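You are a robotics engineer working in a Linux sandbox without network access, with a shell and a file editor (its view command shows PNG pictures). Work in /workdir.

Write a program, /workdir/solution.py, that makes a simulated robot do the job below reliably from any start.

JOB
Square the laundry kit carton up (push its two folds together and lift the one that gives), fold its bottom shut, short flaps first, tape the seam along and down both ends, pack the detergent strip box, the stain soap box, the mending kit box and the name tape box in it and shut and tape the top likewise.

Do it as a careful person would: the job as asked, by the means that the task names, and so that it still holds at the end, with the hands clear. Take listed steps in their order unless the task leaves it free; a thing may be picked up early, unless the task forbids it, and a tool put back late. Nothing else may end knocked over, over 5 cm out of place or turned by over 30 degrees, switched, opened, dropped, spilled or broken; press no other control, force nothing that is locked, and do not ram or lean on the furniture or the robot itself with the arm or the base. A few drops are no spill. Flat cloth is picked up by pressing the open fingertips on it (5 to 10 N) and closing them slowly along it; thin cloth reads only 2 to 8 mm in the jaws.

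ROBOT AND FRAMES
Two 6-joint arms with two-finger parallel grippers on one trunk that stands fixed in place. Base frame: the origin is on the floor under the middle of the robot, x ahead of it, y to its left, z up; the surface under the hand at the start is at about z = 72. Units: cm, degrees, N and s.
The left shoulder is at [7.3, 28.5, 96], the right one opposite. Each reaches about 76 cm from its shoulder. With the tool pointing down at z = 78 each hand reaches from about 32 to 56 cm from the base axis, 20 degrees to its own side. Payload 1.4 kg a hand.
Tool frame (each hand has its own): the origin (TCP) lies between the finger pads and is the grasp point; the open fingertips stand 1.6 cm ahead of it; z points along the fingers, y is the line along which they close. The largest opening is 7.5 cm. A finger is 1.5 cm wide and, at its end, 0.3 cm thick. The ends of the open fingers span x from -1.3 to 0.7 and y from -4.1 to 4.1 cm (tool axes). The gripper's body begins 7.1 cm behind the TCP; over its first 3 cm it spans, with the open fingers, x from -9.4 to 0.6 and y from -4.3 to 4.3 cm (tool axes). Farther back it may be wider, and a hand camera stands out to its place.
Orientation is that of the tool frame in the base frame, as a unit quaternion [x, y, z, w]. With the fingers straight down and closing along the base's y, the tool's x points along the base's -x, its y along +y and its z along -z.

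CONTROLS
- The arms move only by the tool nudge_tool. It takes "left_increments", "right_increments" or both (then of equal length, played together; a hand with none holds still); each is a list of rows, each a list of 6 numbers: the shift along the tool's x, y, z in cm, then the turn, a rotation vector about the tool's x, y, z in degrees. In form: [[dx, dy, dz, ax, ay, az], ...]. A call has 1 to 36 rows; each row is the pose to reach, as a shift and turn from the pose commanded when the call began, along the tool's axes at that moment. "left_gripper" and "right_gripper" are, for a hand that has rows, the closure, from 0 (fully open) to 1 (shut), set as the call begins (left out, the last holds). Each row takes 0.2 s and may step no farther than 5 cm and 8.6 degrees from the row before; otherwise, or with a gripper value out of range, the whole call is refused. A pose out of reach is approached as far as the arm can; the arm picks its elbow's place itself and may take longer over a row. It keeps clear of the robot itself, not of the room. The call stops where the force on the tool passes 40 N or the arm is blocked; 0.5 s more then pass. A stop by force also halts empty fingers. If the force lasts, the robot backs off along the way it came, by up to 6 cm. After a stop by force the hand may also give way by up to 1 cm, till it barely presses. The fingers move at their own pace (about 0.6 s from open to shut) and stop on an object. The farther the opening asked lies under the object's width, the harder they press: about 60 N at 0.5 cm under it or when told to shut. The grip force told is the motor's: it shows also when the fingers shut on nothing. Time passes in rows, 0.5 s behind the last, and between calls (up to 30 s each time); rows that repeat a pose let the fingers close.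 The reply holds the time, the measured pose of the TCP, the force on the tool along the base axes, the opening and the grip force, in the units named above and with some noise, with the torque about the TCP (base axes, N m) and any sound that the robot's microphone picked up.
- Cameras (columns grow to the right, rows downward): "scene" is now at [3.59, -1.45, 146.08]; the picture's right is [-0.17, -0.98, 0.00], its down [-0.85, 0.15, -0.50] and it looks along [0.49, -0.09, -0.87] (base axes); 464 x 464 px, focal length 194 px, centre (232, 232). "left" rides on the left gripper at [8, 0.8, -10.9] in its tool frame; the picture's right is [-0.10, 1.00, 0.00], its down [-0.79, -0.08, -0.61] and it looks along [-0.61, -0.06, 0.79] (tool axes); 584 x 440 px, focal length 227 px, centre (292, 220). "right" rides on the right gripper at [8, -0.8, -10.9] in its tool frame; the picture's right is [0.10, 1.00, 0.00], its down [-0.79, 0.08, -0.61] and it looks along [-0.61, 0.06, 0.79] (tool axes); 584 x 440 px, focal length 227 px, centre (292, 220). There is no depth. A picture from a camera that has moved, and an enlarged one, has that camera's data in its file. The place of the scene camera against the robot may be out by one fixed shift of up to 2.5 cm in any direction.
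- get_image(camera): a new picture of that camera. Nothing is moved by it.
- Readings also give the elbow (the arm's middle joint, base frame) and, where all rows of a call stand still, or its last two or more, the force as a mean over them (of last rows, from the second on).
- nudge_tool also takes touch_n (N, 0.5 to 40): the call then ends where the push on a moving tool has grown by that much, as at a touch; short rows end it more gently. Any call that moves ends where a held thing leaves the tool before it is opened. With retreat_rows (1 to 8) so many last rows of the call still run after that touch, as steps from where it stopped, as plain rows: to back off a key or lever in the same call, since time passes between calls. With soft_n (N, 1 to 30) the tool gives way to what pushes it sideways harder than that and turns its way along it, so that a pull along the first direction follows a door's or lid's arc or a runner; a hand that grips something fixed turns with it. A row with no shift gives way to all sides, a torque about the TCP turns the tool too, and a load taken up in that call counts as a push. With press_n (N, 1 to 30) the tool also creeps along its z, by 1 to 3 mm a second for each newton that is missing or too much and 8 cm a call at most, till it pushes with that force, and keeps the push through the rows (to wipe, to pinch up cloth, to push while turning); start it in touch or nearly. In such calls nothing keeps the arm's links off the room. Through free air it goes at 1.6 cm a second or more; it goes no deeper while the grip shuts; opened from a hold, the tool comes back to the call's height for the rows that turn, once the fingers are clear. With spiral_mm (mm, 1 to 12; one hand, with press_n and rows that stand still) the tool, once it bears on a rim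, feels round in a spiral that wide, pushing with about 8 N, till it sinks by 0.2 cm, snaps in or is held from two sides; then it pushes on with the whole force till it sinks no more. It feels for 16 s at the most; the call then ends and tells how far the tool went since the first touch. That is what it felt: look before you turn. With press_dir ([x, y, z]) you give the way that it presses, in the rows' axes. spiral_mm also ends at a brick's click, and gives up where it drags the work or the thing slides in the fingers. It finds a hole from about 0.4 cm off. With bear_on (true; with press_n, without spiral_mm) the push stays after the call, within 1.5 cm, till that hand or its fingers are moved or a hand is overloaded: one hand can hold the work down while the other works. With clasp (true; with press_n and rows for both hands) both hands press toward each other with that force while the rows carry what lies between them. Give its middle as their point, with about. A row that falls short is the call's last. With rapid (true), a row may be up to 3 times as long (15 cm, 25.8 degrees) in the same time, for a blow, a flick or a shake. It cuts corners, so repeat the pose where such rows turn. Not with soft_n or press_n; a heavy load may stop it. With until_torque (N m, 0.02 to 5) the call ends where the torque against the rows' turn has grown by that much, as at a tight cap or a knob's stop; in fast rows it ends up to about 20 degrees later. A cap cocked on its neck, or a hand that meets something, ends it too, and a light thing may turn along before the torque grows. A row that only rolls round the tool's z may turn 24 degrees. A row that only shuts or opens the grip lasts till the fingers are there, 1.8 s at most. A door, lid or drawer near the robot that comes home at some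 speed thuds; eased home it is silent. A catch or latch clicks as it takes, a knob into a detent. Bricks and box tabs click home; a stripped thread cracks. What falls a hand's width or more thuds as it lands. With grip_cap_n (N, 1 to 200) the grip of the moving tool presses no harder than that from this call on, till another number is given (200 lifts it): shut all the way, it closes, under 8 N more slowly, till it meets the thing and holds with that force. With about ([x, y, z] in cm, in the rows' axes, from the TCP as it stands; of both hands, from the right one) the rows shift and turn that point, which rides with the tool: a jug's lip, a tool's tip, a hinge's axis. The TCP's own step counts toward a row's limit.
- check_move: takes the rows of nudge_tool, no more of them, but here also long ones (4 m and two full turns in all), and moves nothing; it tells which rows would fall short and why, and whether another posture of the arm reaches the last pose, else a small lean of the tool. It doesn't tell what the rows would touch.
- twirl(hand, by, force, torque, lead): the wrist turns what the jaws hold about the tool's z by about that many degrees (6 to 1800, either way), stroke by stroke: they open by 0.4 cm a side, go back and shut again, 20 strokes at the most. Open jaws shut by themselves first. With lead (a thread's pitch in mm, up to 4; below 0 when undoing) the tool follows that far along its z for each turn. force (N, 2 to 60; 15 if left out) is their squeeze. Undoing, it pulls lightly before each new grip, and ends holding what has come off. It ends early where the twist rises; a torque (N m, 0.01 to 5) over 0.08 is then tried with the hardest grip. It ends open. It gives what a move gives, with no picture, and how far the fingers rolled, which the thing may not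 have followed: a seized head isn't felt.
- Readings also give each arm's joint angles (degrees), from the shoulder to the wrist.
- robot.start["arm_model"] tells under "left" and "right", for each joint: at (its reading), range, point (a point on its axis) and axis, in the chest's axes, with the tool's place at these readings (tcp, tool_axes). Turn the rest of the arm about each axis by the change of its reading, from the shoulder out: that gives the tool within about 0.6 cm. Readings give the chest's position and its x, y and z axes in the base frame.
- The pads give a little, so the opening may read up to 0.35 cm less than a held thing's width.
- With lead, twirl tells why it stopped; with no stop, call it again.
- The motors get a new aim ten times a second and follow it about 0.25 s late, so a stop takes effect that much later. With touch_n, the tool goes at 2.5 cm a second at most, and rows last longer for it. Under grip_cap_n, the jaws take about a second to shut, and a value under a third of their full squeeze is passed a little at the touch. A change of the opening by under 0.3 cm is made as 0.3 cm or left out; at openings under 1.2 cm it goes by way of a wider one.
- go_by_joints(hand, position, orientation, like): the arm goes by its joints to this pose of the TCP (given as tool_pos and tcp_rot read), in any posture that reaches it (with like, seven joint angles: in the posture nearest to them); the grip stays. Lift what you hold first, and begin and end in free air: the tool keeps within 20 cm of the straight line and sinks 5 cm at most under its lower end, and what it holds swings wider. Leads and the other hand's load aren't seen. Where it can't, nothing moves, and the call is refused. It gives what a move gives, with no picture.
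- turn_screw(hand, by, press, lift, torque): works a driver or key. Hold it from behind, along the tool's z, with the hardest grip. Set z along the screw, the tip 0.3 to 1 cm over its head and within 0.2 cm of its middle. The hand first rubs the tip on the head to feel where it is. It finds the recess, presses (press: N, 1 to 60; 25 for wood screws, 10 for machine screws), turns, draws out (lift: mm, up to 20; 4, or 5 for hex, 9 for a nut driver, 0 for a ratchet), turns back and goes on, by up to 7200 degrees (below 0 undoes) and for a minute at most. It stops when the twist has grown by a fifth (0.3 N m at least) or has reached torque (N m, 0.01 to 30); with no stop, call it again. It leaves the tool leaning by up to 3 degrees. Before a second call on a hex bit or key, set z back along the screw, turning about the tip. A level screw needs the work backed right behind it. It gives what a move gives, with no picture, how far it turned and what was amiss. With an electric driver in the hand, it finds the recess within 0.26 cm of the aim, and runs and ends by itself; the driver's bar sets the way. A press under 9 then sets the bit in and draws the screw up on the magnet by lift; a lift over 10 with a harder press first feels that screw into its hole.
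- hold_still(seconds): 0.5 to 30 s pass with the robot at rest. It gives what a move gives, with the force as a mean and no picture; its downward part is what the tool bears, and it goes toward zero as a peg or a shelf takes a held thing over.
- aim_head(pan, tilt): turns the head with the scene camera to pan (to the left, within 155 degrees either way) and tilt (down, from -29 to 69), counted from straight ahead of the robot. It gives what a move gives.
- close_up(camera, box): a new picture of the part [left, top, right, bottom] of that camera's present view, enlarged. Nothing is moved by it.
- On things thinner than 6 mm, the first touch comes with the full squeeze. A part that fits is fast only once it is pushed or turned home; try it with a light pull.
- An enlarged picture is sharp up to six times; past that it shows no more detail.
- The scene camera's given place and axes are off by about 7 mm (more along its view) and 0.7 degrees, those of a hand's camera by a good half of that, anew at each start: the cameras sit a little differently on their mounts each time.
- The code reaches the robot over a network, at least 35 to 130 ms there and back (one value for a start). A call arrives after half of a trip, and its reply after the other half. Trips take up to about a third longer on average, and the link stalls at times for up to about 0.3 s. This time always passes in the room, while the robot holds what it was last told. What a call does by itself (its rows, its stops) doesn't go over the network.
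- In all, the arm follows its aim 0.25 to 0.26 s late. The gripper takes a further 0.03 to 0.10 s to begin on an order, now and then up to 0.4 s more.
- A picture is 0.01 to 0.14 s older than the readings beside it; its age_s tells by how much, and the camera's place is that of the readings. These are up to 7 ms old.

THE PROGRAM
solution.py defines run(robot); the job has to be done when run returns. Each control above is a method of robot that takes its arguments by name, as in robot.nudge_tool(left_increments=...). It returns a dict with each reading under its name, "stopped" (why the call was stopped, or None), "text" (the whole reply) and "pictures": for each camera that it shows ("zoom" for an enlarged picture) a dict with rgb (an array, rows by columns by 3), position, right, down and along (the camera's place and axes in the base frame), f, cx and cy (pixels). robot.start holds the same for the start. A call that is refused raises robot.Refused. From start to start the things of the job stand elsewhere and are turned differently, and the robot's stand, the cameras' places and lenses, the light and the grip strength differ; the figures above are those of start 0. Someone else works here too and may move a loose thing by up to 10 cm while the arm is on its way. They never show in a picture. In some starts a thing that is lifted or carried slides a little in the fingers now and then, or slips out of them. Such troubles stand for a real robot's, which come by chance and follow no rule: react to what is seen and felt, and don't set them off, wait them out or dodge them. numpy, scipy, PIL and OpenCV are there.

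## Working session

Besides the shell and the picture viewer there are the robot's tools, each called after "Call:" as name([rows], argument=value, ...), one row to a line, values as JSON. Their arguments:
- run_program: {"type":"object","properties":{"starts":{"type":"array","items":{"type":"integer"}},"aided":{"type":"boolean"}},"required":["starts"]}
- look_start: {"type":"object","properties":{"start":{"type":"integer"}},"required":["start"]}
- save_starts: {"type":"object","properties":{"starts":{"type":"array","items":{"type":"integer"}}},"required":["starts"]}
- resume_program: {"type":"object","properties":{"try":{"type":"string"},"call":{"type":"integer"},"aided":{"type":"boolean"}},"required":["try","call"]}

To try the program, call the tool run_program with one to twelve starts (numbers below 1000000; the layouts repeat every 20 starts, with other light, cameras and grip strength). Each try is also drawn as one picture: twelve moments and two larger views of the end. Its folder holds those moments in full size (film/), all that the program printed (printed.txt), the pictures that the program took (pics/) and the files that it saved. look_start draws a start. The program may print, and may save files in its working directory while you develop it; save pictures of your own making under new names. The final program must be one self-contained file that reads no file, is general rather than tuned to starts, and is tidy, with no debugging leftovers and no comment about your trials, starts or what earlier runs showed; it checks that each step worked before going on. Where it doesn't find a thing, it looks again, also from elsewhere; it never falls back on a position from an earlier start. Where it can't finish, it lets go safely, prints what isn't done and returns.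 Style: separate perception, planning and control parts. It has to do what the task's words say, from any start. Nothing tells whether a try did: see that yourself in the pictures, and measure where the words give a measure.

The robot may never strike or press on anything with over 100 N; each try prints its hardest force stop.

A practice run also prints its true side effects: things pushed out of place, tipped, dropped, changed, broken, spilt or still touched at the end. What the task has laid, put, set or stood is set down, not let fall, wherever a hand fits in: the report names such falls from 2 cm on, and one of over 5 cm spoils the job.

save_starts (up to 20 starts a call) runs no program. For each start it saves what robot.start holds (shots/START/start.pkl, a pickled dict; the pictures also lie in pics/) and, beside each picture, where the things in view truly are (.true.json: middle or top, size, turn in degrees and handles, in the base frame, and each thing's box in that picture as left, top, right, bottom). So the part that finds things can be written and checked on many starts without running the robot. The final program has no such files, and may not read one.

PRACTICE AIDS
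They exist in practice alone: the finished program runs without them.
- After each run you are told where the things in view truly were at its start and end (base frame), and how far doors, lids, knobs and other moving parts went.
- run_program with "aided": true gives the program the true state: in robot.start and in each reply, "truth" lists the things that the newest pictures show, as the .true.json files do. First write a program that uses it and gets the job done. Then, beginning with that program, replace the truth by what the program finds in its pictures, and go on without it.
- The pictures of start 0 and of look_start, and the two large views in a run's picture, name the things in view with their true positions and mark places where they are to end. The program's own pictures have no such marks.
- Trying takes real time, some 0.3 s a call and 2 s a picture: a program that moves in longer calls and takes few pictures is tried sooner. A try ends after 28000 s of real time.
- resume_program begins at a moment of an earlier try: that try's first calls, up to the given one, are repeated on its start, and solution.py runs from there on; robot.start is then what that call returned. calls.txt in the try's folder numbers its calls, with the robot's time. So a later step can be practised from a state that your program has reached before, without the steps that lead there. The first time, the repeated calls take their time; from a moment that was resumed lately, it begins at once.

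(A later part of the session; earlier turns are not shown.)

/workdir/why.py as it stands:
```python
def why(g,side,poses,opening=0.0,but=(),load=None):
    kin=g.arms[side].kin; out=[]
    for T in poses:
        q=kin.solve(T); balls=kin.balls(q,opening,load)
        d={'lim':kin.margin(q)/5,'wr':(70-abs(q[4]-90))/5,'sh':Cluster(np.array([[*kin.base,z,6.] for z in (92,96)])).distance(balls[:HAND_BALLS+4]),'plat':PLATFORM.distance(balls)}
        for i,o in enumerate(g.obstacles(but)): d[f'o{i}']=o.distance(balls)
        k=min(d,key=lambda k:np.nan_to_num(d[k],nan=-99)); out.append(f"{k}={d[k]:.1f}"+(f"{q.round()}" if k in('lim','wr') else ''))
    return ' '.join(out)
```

View /workdir/v/m.png

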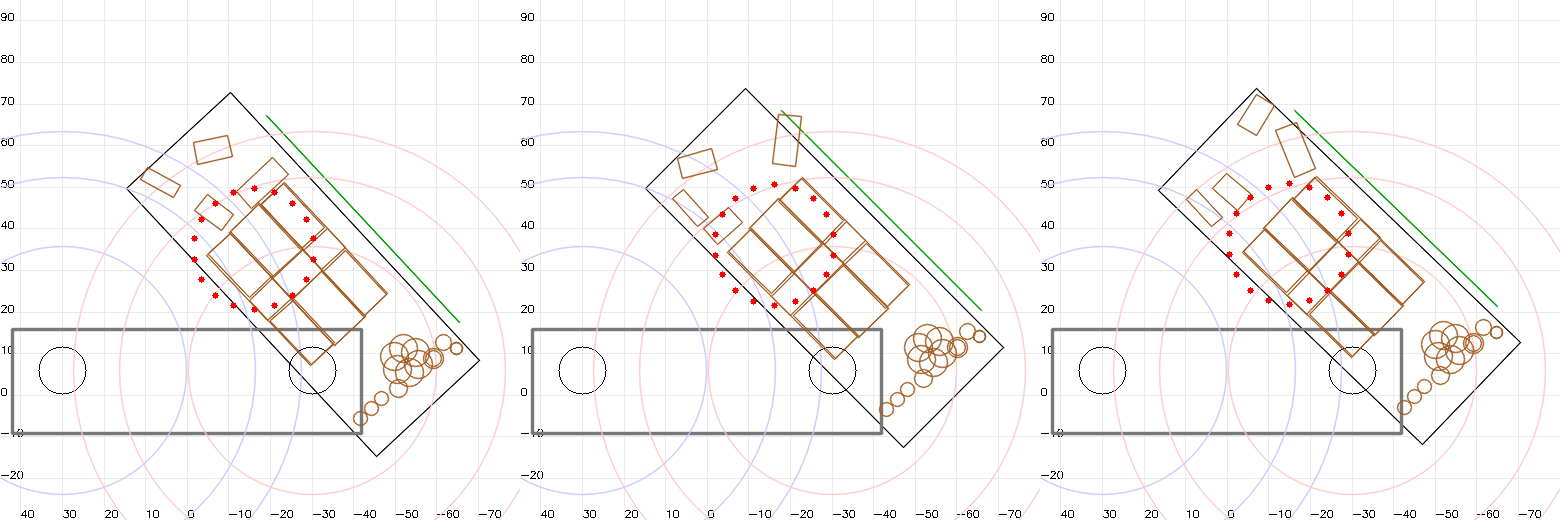

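```bash
cd /workdir && ls && wc -l lib/*.py && cat mkj && cat t3.py
```

```text
cam.pkl
dev
dry.py
e1.py
ed.py
lib
lib_bak10
lib_bak11
lib_bak12
lib_bak13
lib_bak14
lib_bak15
lib_bak16
lib_bak17
mk
mk.sh
mkj
mont.py
off.py
pics
runs
sh.py
shots
solution.py
start0
t.py
t1.py
t2.py
t3.py
t4.py
t_az.py
t_cam.py
t_cam2.py
t_cam3.py
t_first.py
t_fl.py
t_flat.py
t_gun.py
t_place.py
t_route.py
t_sh.py
t_spot.py
t_su.py
t_things.py
t_yaw.py
top.py
tr.py
v
why.py
   247 lib/a_geo.py
   156 lib/b_shapes.py
   344 lib/c_see.py
   148 lib/d_room.py
   157 lib/dbg.py
   210 lib/e_ctl.py
   326 lib/f_cell.py
   228 lib/g_square.py
   235 lib/h_turn.py
   199 lib/i_flaps.py
   289 lib/j_tape.py
   221 lib/k_pack.py
   110 lib/m_job.py
    26 lib/x1.py
     9 lib/x2.py
     3 lib/x3.py
     2 lib/x4.py
  2910 total
#!/bin/bash
cd /workdir; ./mk a_ b_ c_ d_ e_ f_ g_ h_ i_ j_ k_ m_ dbg ${1:-x4}
exec(open('/workdir/t_flat.py').read().split("if __name__")[0]); exec(open('why.py').read())
def mock(g):
    g.stroke=g.take=lambda *a:None; g.set_down=lambda side,p:g.packets.__setitem__(p.name,p); g.find_packet=lambda n:g.packets[n]
    def ft(e,*a,**k): g.carton=e
    g.find_tube=g.find_carton=ft
    def carry(*a): print('c',end='')
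    g.carry=carry; ps=g.plan_shift
    def plan_shift(a,b):
        r=ps(a,b); print(f"[{b['yaw']-a['yaw']:.0f}:{r[0]:.1f}]",end=''); return r
    g.plan_shift=plan_shift
def dry(s):
    g=rotated(s); mock(g); print('==',s); g.home=g.gun; ims=[]
    g.clear_work_place(); g.bring_out(); ims.append(topview(g,size=400))
    B=g.floor_wall(); B=B@pose(p=[np.clip((LYING_X - B[0, 3]) / B[0, 0], 0, max(0.0, 19.8 - g.farthest(g.carton))),0,0])
    g.carton=g.tube_on(B[:3,3],g.carton['yaw'],90); g.make_way=stop; p=g.work_place()
    try: g.stand_up(p)
    except Stop: pass
    g.carton=Carton(*p,-19,'stilts',**dict.fromkeys(Carton.UPPER,90)); print('  place',p.round(),apply(inv(g.board.foot),[*p,0])[:2].round(1),round(g.spinning_room(p),1))
    for stance in ('stilts','upright'):
        g.carton=Carton(*p,-19,stance,**dict.fromkeys(Carton.UPPER,90))
        spot=g.taping_spot(); print('  tape',spot.foot[:2,3].round(),spot['yaw'],round(g.taping_room(spot)[0],1),end=' ')
        if stance=='stilts':
            rack=g.gun_place(spot); print('rack',np.round(list(rack.values.values())),round(g.plan_move([(0,rack)])[0],1),end=' '); g.gun=rack
        try:
            for t in (0,-180): g.shift_to(spot['x'],spot['y'],spot['yaw']+t)
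        except Failed as e: print(e)
        print()
        if stance=='stilts':
            g.carton=Carton(*p,0,'upright'); side,sp=g.packing_spot(); g.carton=sp; print('  fill',side,sp.foot[:2,3].round(),sp['yaw'],end=' '); ims.append(topview(g,size=400))
            for n in Packet.KINDS:
                for attempt in range(6):
                    left=g.plan_packing(side,g.packets[n])[1]; print(n[:4],round(left,1),end=' ')
                    if left < -0.3 and attempt < 2 or left < -1.5: g.relay(g.packets[n],side)
                    else: break
                del g.packets[n]
            print()
    r=g.resting_place(g.home); print('  home',np.round(gap(r.foot,g.home.foot),1),round(g.plan_move([(0,r)])[0],1))
    return np.vstack(ims)
cv2.imwrite('v/m.png',np.hstack([dry(s) for s in eval(sys.argv[1])]))
```

```bash
cd /workdir && cat lib/k_pack.py lib/m_job.py
```

```text
class Packing(Taping):
    """Putting the packets into the carton: two rows and two layers, toward its far end."""
    FLOOR, SQUEEZE = 0.76, 14.0
    SLOTS = {'detergent strip box': (3.9, 0.0), 'stain soap box': (-4.0, 0.0),  # aside of the seam, and over the floor
             'mending kit box': (3.0, 2.8), 'name tape box': (-3.0, 3.0)}

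    @staticmethod
    def hand_on(packet, off, lean, tilt=0.0):
        """The hand's pose in a packet's frame, its fingertips `off` ahead of the middle."""
        return tip_at(tool_down(0, lean, tilt), [off, 0, max(0.65, 2 * packet.half[2] - 1.9) + 0.7 * packet.half[1] * sin(abs(tilt))])

    @classmethod
    def hand_over(cls, packet, hold, up):
        """The hand's pose on its way down to a packet, which is as slanted as the hand is tilted."""
        return packet.foot @ shifted(cls.hand_on(packet, *hold), rot(X, hold[2]) @ Z * up)

    @staticmethod
    def gape(packet):
        return min(OPEN, 2 * packet.half[1] + 2.2)

    def picks(self, side, packet, leans, tilts, stiff=0.1):
        """The ranked ways (flip, off, lean, tilt) for a hand to take a packet; `stiff` is the cost of a degree of tilt."""
        def way(flip, *hold):
            return [self.hand_over(packet.changed(yaw=packet['yaw'] + flip), hold, up) for up in (0, 3, 6)]

        options = [(abs(off) * 0.2 + abs(tilt) * stiff, (flip, off, lean, tilt))
                   for flip, off, lean, tilt in itertools.product((0, 180), (0, 1.3, -1.3, -2.6), leans, tilts)]
        return self.ranked(side, options, way, self.gape(packet), but=[packet])

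    def stowing(self, carton, packet, off, lean, tilt, along):
        """The hand's poses from over the carton down to the packet's place in it."""
        aside, layer = self.SLOTS[packet.name]
        S, floor = shifted(self.seam(carton), -carton.rim * Z), self.FLOOR + layer
        way = []
        for share, height, pitch in ((0.3, 19.3, 10), (0.3, 14.5, 3), (0.5, 10.5, 0), (1, floor + 3.8, 0), (1, floor, 0)):
            R = rot(X, math.copysign(tilt, aside)) @ rot(Y, -pitch)
            lift = packet.half[1] * sin(tilt) + packet.half[0] * sin(pitch)
            way.append(S @ pose(R, [along, aside * share, height + lift]) @ self.hand_on(packet, off, lean))
        return way

    def stows(self, side, carton, packet):
        """The ranked ways (off, lean, tilt, along) for a hand to put a packet in."""
        T, half = carton.parts()
        options = [(0.25 * abs(along - 2.3) + 0.03 * tilt, (off, lean, tilt, along)) for off, lean, tilt, along in
                   itertools.product((0, 1.3, -1.3, -2.6), (0, 6, 12, 18, 24), (8, 13, 18), np.arange(1.4, 4.0, 0.8))]
        return self.ranked(side, options, lambda *c: self.stowing(carton, packet, *c), 2 * packet.half[1] + 0.3, but=[self.carton, packet],
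                           touch=[Block(T[i], half[i]) for i in range(8)])

    def plan_packing(self, side, packet):
        """The merit, the room left, and a pick and a stow that go together."""
        best = {}
        for stow in self.stows(side, self.carton, packet)[::-1]:
            best[stow[2][:2]] = stow
        pairs = [(min(pick[1] + 1, stow[1]) + 0.3 * (pick[0] + stow[0]) - 0.08 * abs(pick[2][2] - lean), min(pick[1], stow[1]), pick[2], stow[2])
                 for pick in self.picks(side, packet, range(-6, 34, 6), (0, 7, -7))
                 for (off, lean), stow in best.items() if off == pick[2][1] and abs(pick[2][2] - lean) <= 12]
        return max(pairs, key=lambda pair: pair[0])

    def packer(self, middle):
        """The hand that is nearer to the packets and to the carton's place."""
        places = np.array([middle] + [packet.foot[:2, 3] for packet in self.packets.values()])
        return min(self.arms, key=lambda side: np.linalg.norm(places - self.arms[side].kin.base, axis=1).sum())

    def packing_spot(self):
        """The hand that packs, and the carton where that hand reaches into it best."""
        middle, plans = self.work_place(), []
        flared = self.carton.changed(**dict(zip(Carton.UPPER, (-28, -15) * 2)))
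        side = self.packer(middle)
        for x, y, yaw in itertools.product((-1, 1.5), (3, 0, 6), (-28, -34, -22)) if side == 'left' else ((0, 0, -14), (1.5, 0, -14)):
            spot = flared.changed(x=middle[0] + x, y=middle[1] + y, yaw=yaw)
            rooms = [self.stows(side, spot, Packet(0, 0, 0, name))[0][1] for name in list(Packet.KINDS)[:2]]
            plans.append((min(*rooms, 2.0) + min(self.clearance(spot), 3.0) - 0.001 * len(plans), side, spot))
        return max(plans, key=lambda plan: plan[0])[1:]

    def find_packet(self, name):
        """Find a packet near where it was last known, whichever side of it is up; None if it is not there."""
        last, views = self.packets[name], []
        others = self.loose([last])
        for attempt in range(4):
            side = min(self.arms, key=lambda side: np.linalg.norm(self.arms[side].kin.base - last.foot[:2, 3]) + 8 * (side == 'right'))
            points = apply(last.foot, CORNERS * (last.half + np.array([1, 1, 0]) * (5 + 4 * attempt)))
            taken = [view.posture for view in views if view.camera == side]
            fresh = self.look_from(side, points, unlike=taken, near=22 + 4 * attempt, far=36 + 5 * attempt), self.overview(points, 6 + 5 * attempt)
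            views, fits = views[-2:] + [view for view in fresh if view is not None], []
            for up in (2, 1, 0):
                fits.append(fitted(Packet(last['x'], last['y'], last['yaw'], name, up), views, 12 + 7 * attempt, 90, others))
                if fits[0][1] > 0.62:
                    break
            found, rating = max(fits, key=lambda fit: fit[1])
            if rating > 0.55 - 0.05 * attempt:
                self.packets[name] = found
                return found
        return None

    def lies_inside(self, side, name):
        """Whether a hand's camera, held over the carton, sees a packet's colour through its opening."""
        S = self.seam()
        options = variants((15, 25, 5, 35), (2, 0, 4), (11, 9.5, 13))

        def over(lean, along, up):
            return [S @ tip_at(tool_down(0, lean), [along, 0, up])]

        self.go(side, *over(*self.plan(side, options, over, -1.5, opening=OPEN, but=[self.carton])), OPEN, hold=2)
        view = self.view(side)
        opening = view.project(apply(S, [[x, y, 0] for x in np.arange(-10, 10, 0.3) for y in np.arange(-6.6, 6.7, 0.3)]))
        print('  inside', *[f'{100 * view.look_up(view.colour((c,)) * view.clear, opening).mean():.1f}' for _, c in Packet.KINDS.values()])
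        return view.look_up(view.colour(Packet.KINDS[name][1:]) * view.clear, opening).mean() > 0.012

    def topple_packet(self, packet):
        """Push a packet that stands on edge over onto its face, toward where there is room."""
        def crowded(toward):
            landing = np.array([[*apply(packet.foot, [0, toward * packet.half[1:].sum(), 1]), packet.half[2]]])
            return max(0.0, 1 - min(other.distance(landing) for other in self.obstacles([packet])))

        self.topple(packet, packet.half[1], 2 * packet.half[2] - 1.0, crowded)

    def clear_work_place(self):
        """Put the packets aside if they leave the carton no good place."""
        place = self.work_place(self.packets.values())
        if self.place_merit(self.work_place()) > self.place_merit(place, self.packets.values()) - 1.5:
            return
        spinning = np.array([[*place, BOARD_Z + 1, 14.5]])
        for name in list(self.packets):
            for _ in range(3):
                if Block(*self.packets[name].bounds()).distance(spinning) < 0 and self.find_packet(name):
                    self.relay(self.packets[name], self.packer(place), [Cluster(spinning - [0, 0, 0, 1.5])])

    def take(self, side, packet, flip, *hold):
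        """Grip a packet gently and lift it."""
        arm, packet = self.arms[side], packet.changed(yaw=packet['yaw'] + flip)
        T, self.packets[packet.name] = self.hand_over(packet, hold, 0), packet
        up = self.hand_over(packet, hold, 1)[:3, 3] - T[:3, 3]
        self.go(side, shifted(T, 5.5 * up), self.gape(packet))
        self.confirm(packet)
        self.servo(**{side: shifted(T, 3.2 * up)}, tries=1, speed=8)
        self.move(**{side: shifted(arm.aim, -3.2 * up)}, speed=2.5, touch_n=7)
        if arm.tip[2] - apply(T, TIP)[2] < 0.9:
            self.move(**{side: arm.aim}, grip={side: 0.0}, grip_cap_n=self.SQUEEZE, hold=7)
        if abs(arm.width - 2 * packet.half[1]) > 0.7:
            self.release(side, OPEN, shifted(T, 7 * up))
            raise Upset(f'the {packet.name} was not gripped')
        centres = np.linspace(-1, 1, 3)[:, None] * (packet.half[0] - packet.half[1], 0, 0) + packet.half * Z
        arm.held, arm.hold = self.packets.pop(packet.name), inv(packet.foot) @ T
        arm.load = placed(inv(arm.hold), np.column_stack([centres, np.full(3, packet.half[1] + 0.5)]))
        self.move(**{side: shifted(arm.aim, 5 * up)}, speed=8)

    def set_down(self, side, packet):
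        T = packet.foot @ self.arms[side].hold
        self.go(side, shifted(T, 4 * Z), speed=18)
        self.move(**{side: shifted(T, -1.5 * Z)}, speed=2.5, touch_n=5)
        self.packets[packet.name] = packet
        self.release(side, self.gape(packet), shifted(self.arms[side].aim, 6 * Z))

    def stow(self, side, packet, choice, short_of):
        """Lower the held packet to its place, or at most `short_of` cm short of it, and let go."""
        arm, way = self.arms[side], self.stowing(self.carton, packet, *choice)
        self.go(side, way[0], speed=18)
        self.confirm(self.carton)
        self.servo(**{side: way[1]}, tries=1, speed=6)
        lag = arm.aim[:3, 3] - arm.pose[:3, 3]
        self.move(**{side: [shifted(T, lag) for T in way[2:-1] + [shifted(way[-1], -0.8 * Z)]]}, speed=2.5, touch_n=6)
        depth = arm.pose[2, 3] - way[-1][2, 3]
        print('  stow', np.array(choice), 'depth', round(depth, 1))
        rising = [T for T in way[::-1] if T[2, 3] > arm.pose[2, 3] + 1] or [way[0]]
        if depth > short_of:
            self.move(**{side: rising}, speed=8)
            raise Upset(f'something in the carton is in the way of the {packet.name}')
        self.packets[packet.name] = packet.changed(x=self.carton['x'], y=self.carton['y'])
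        self.release(side, min(OPEN, arm.width + 1.0), rising)

    def relay(self, packet, packer, avoid=()):
        """Move a packet to where the packing hand takes it better."""
        if packet.up != 2:
            return self.topple_packet(packet)
        plans = [(side, self.picks(side, packet, range(-12, 48, 6), (0, 8, -8, 16, -16, 22, -22), 0.05)[0]) for side in self.arms]
        side, (_, left, pick, _) = max(plans, key=lambda plan: plan[1][0] + 1.5 * (plan[0] == packer and plan[1][1] > 0))
        print('  relay', packet.name[:5], side, round(left, 1), pick)
        if left < -0.6:
            base = self.arms[packer].kin.base
            self.packets[packet.name] = self.shove(packet, lambda there: abs(math.dist(there.foot[:2, 3], base) - 42)
                                                   + 0.04 * abs(wrapped(there['yaw'] - heading(there.foot[:2, 3] - base), 180)), (3, 6))
            return
        spots = [packet.changed(x=x, y=y, yaw=yaw) for yaw in range(-90, 91, 30) for x, y, _ in
                 apply(self.board.foot, [[x, y, 0] for x in range(-12, 13, 3) for y in range(-39, 40, 3)])]
        outline = CORNERS[1::2, None] * packet.half * np.array([[1, 1, 1], [0, 1, 1], [0.5, 0, 1]])
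        balls = np.array([np.column_stack([apply(spot.foot, outline.reshape(-1, 3)), np.zeros(12)]) for spot in spots])
        free = np.min([thing.distance(balls) for thing in self.obstacles([packet]) + list(avoid)], 0)
        spots = [(0.01 * math.dist(spot.foot[:2, 3], packet.foot[:2, 3]) + max(0.0, 3.5 - space), (spot,)) for spot, space in zip(spots, free) if space > 1.5]
        merits = {}
        for hand, T in ((side, self.hand_on(packet, *pick[1:])), (packer, self.hand_on(packet, -1.3, 24))):
            for merit, _, (spot,), _ in self.ranked(hand, spots, lambda spot: [spot.foot @ T, shifted(spot.foot @ T, 5 * Z)], OPEN, but=[packet]):
                merits[spot] = min(merits.get(spot, 99), merit)
        print('  spot', np.round(list(max(merits, key=merits.get).values.values())), round(max(merits.values()), 1))
        self.take(side, packet, *pick)
        self.set_down(side, max(merits, key=merits.get))

    def pack(self, name, side, spot):
        """Find a packet, bring it nearer if need be, and put it in the carton."""
        self.shift_to(spot['x'], spot['y'], self.carton['yaw'] + wrapped(spot['yaw'] - self.carton['yaw'], 180), (3.5, 10))
        for attempt in range(8):
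            near = math.dist(self.packets[name].foot[:2, 3], self.carton.foot[:2, 3]) < 18
            inside = near and self.lies_inside(side, name)
            packet = None if inside else self.find_packet(name)
            if packet is None:
                if not (inside or self.lies_inside(side, name)):
                    raise Failed(f'the {name} is not found')
                del self.packets[name]
                return
            if packet.up != 2:
                self.topple_packet(packet)
                continue
            _, left, pick, stow = self.plan_packing(side, packet)
            print('  pack', name[:5], round(left, 1), pick)
            if left < -0.3 and attempt < 2 or left < -1.5:
                self.relay(packet, side)
            else:
                self.take(side, packet, *pick)
                self.stow(side, packet, stow, min(1.9 + 0.9 * self.upsets, 3.7))
        raise Failed(f'the {name} is not packed')


# ======================================================================================
# The job
# ======================================================================================

class Job(Packing):
    """The steps in their order, each begun afresh after an upset."""

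    def __init__(self, robot):
        super().__init__(robot)
        self.home = None
        self.steps = [('find the things', self.begin),
                      ('clear a place to work', self.clear_work_place),
                      ('square the carton up', self.square_up),
                      ('stand it on its top flaps', self.stand),
                      ('fold the bottom shut', lambda: self.fold_shut(False)),
                      ('tape the bottom', self.tape),
                      ('turn the carton over', lambda: self.turn_over(self.work_place())),
                      ('pack the four boxes', self.fill),
                      ('fold the top shut', lambda: self.fold_shut(True)),
                      ('tape the top', self.tape),
                      ('put the tape gun back', self.finish)]

    def persist(self, step, *arguments):
        upsets = 0
        for attempt in range(12):
            self.upsets = upsets
            try:
                if attempt:
                    self.let_go()
                    self.find_again()
                return step(*arguments)
            except Upset as upset:
                print(f'{upset}; trying again')
                upsets += not isinstance(upset, Slip)
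            if upsets == 6:
                break
        raise Failed('it went wrong too often')

    def let_go(self):
        """Lift the hands, and put what they hold back where they took it."""
        self.move(*(shifted(arm.pose, 5 * Z * (arm.busy or arm.held is not None)) for arm in self.arms.values()), speed=8)
        for side, arm in self.arms.items():
            arm.busy, arm.astray = False, True
        for side, arm in self.arms.items():
            thing = arm.held
            if thing is not None and arm.load is not None:
                try:
                    self.lay_gun(thing) if isinstance(thing, Gun) else self.set_down(side, thing)
                except Upset as upset:
                    print(upset)
            if arm.held is not None:
                below = (arm.pose @ inv(arm.hold))[:, 3]
                if isinstance(thing, Gun):
                    self.gun = Gun(*below[:2], thing['yaw'], Gun.ON_BACK)
                else:
                    self.packets[thing.name] = thing.changed(x=below[0], y=below[1])
                self.release(side, OPEN, arm.aim)

    def find_again(self):
        if self.carton.stance == 'lying' and not self.carton['short+']:
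            self.find_tube(self.carton, 10, 20)
        else:
            self.find_carton(self.carton, 8, 20)

    def begin(self):
        self.survey()
        self.home = self.gun.changed()

    def stand(self):
        if self.carton['spread'] < 80:
            self.square_up()
        self.stand_up(self.work_place())

    def tape(self):
        spot = self.taping_spot()
        rack = self.gun_place(spot)
        if self.carton.stance == 'upright':
            rack = self.gun.changed()
        yaw = self.carton['yaw'] + wrapped(spot['yaw'] - self.carton['yaw'], 180)
        print('  tape', round(spot['x']), round(spot['y']), spot['yaw'], np.round(self.taping_room(spot)[0], 1), np.round(list(rack.values.values())))
        for turn in (0, -180):
            self.persist(self.tape_end, spot, yaw + turn, rack)

    def fill(self):
        side, spot = self.packing_spot()
        print('  fill', side, round(spot['x']), round(spot['y']), spot['yaw'])
        self.persist(self.shift_to, spot['x'], spot['y'], self.carton['yaw'] + wrapped(spot['yaw'] - self.carton['yaw'], 180))
        if self.carton['short+'] > -15:
            self.persist(self.open_wide)
        for name in Packet.KINDS:
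            if name in self.packets:
                self.persist(self.pack, name, side, spot)

    def finish(self):
        self.move_gun(self.resting_place(self.home))
        self.find_carton(self.carton)
        points = np.vstack([thing.corners() for thing in self.loose()])
        for side in self.arms:
            self.make_way(side, np.column_stack([points, np.zeros(len(points))]), 11)

    def work(self):
        try:
            while self.steps:
                self.persist(self.steps[0][1])
                del self.steps[0]
        except Failed as failure:
            print(f'Stopped: {failure}. Not done: ' + '; '.join(name for name, _ in self.steps) + '.')
            self.let_go()
```

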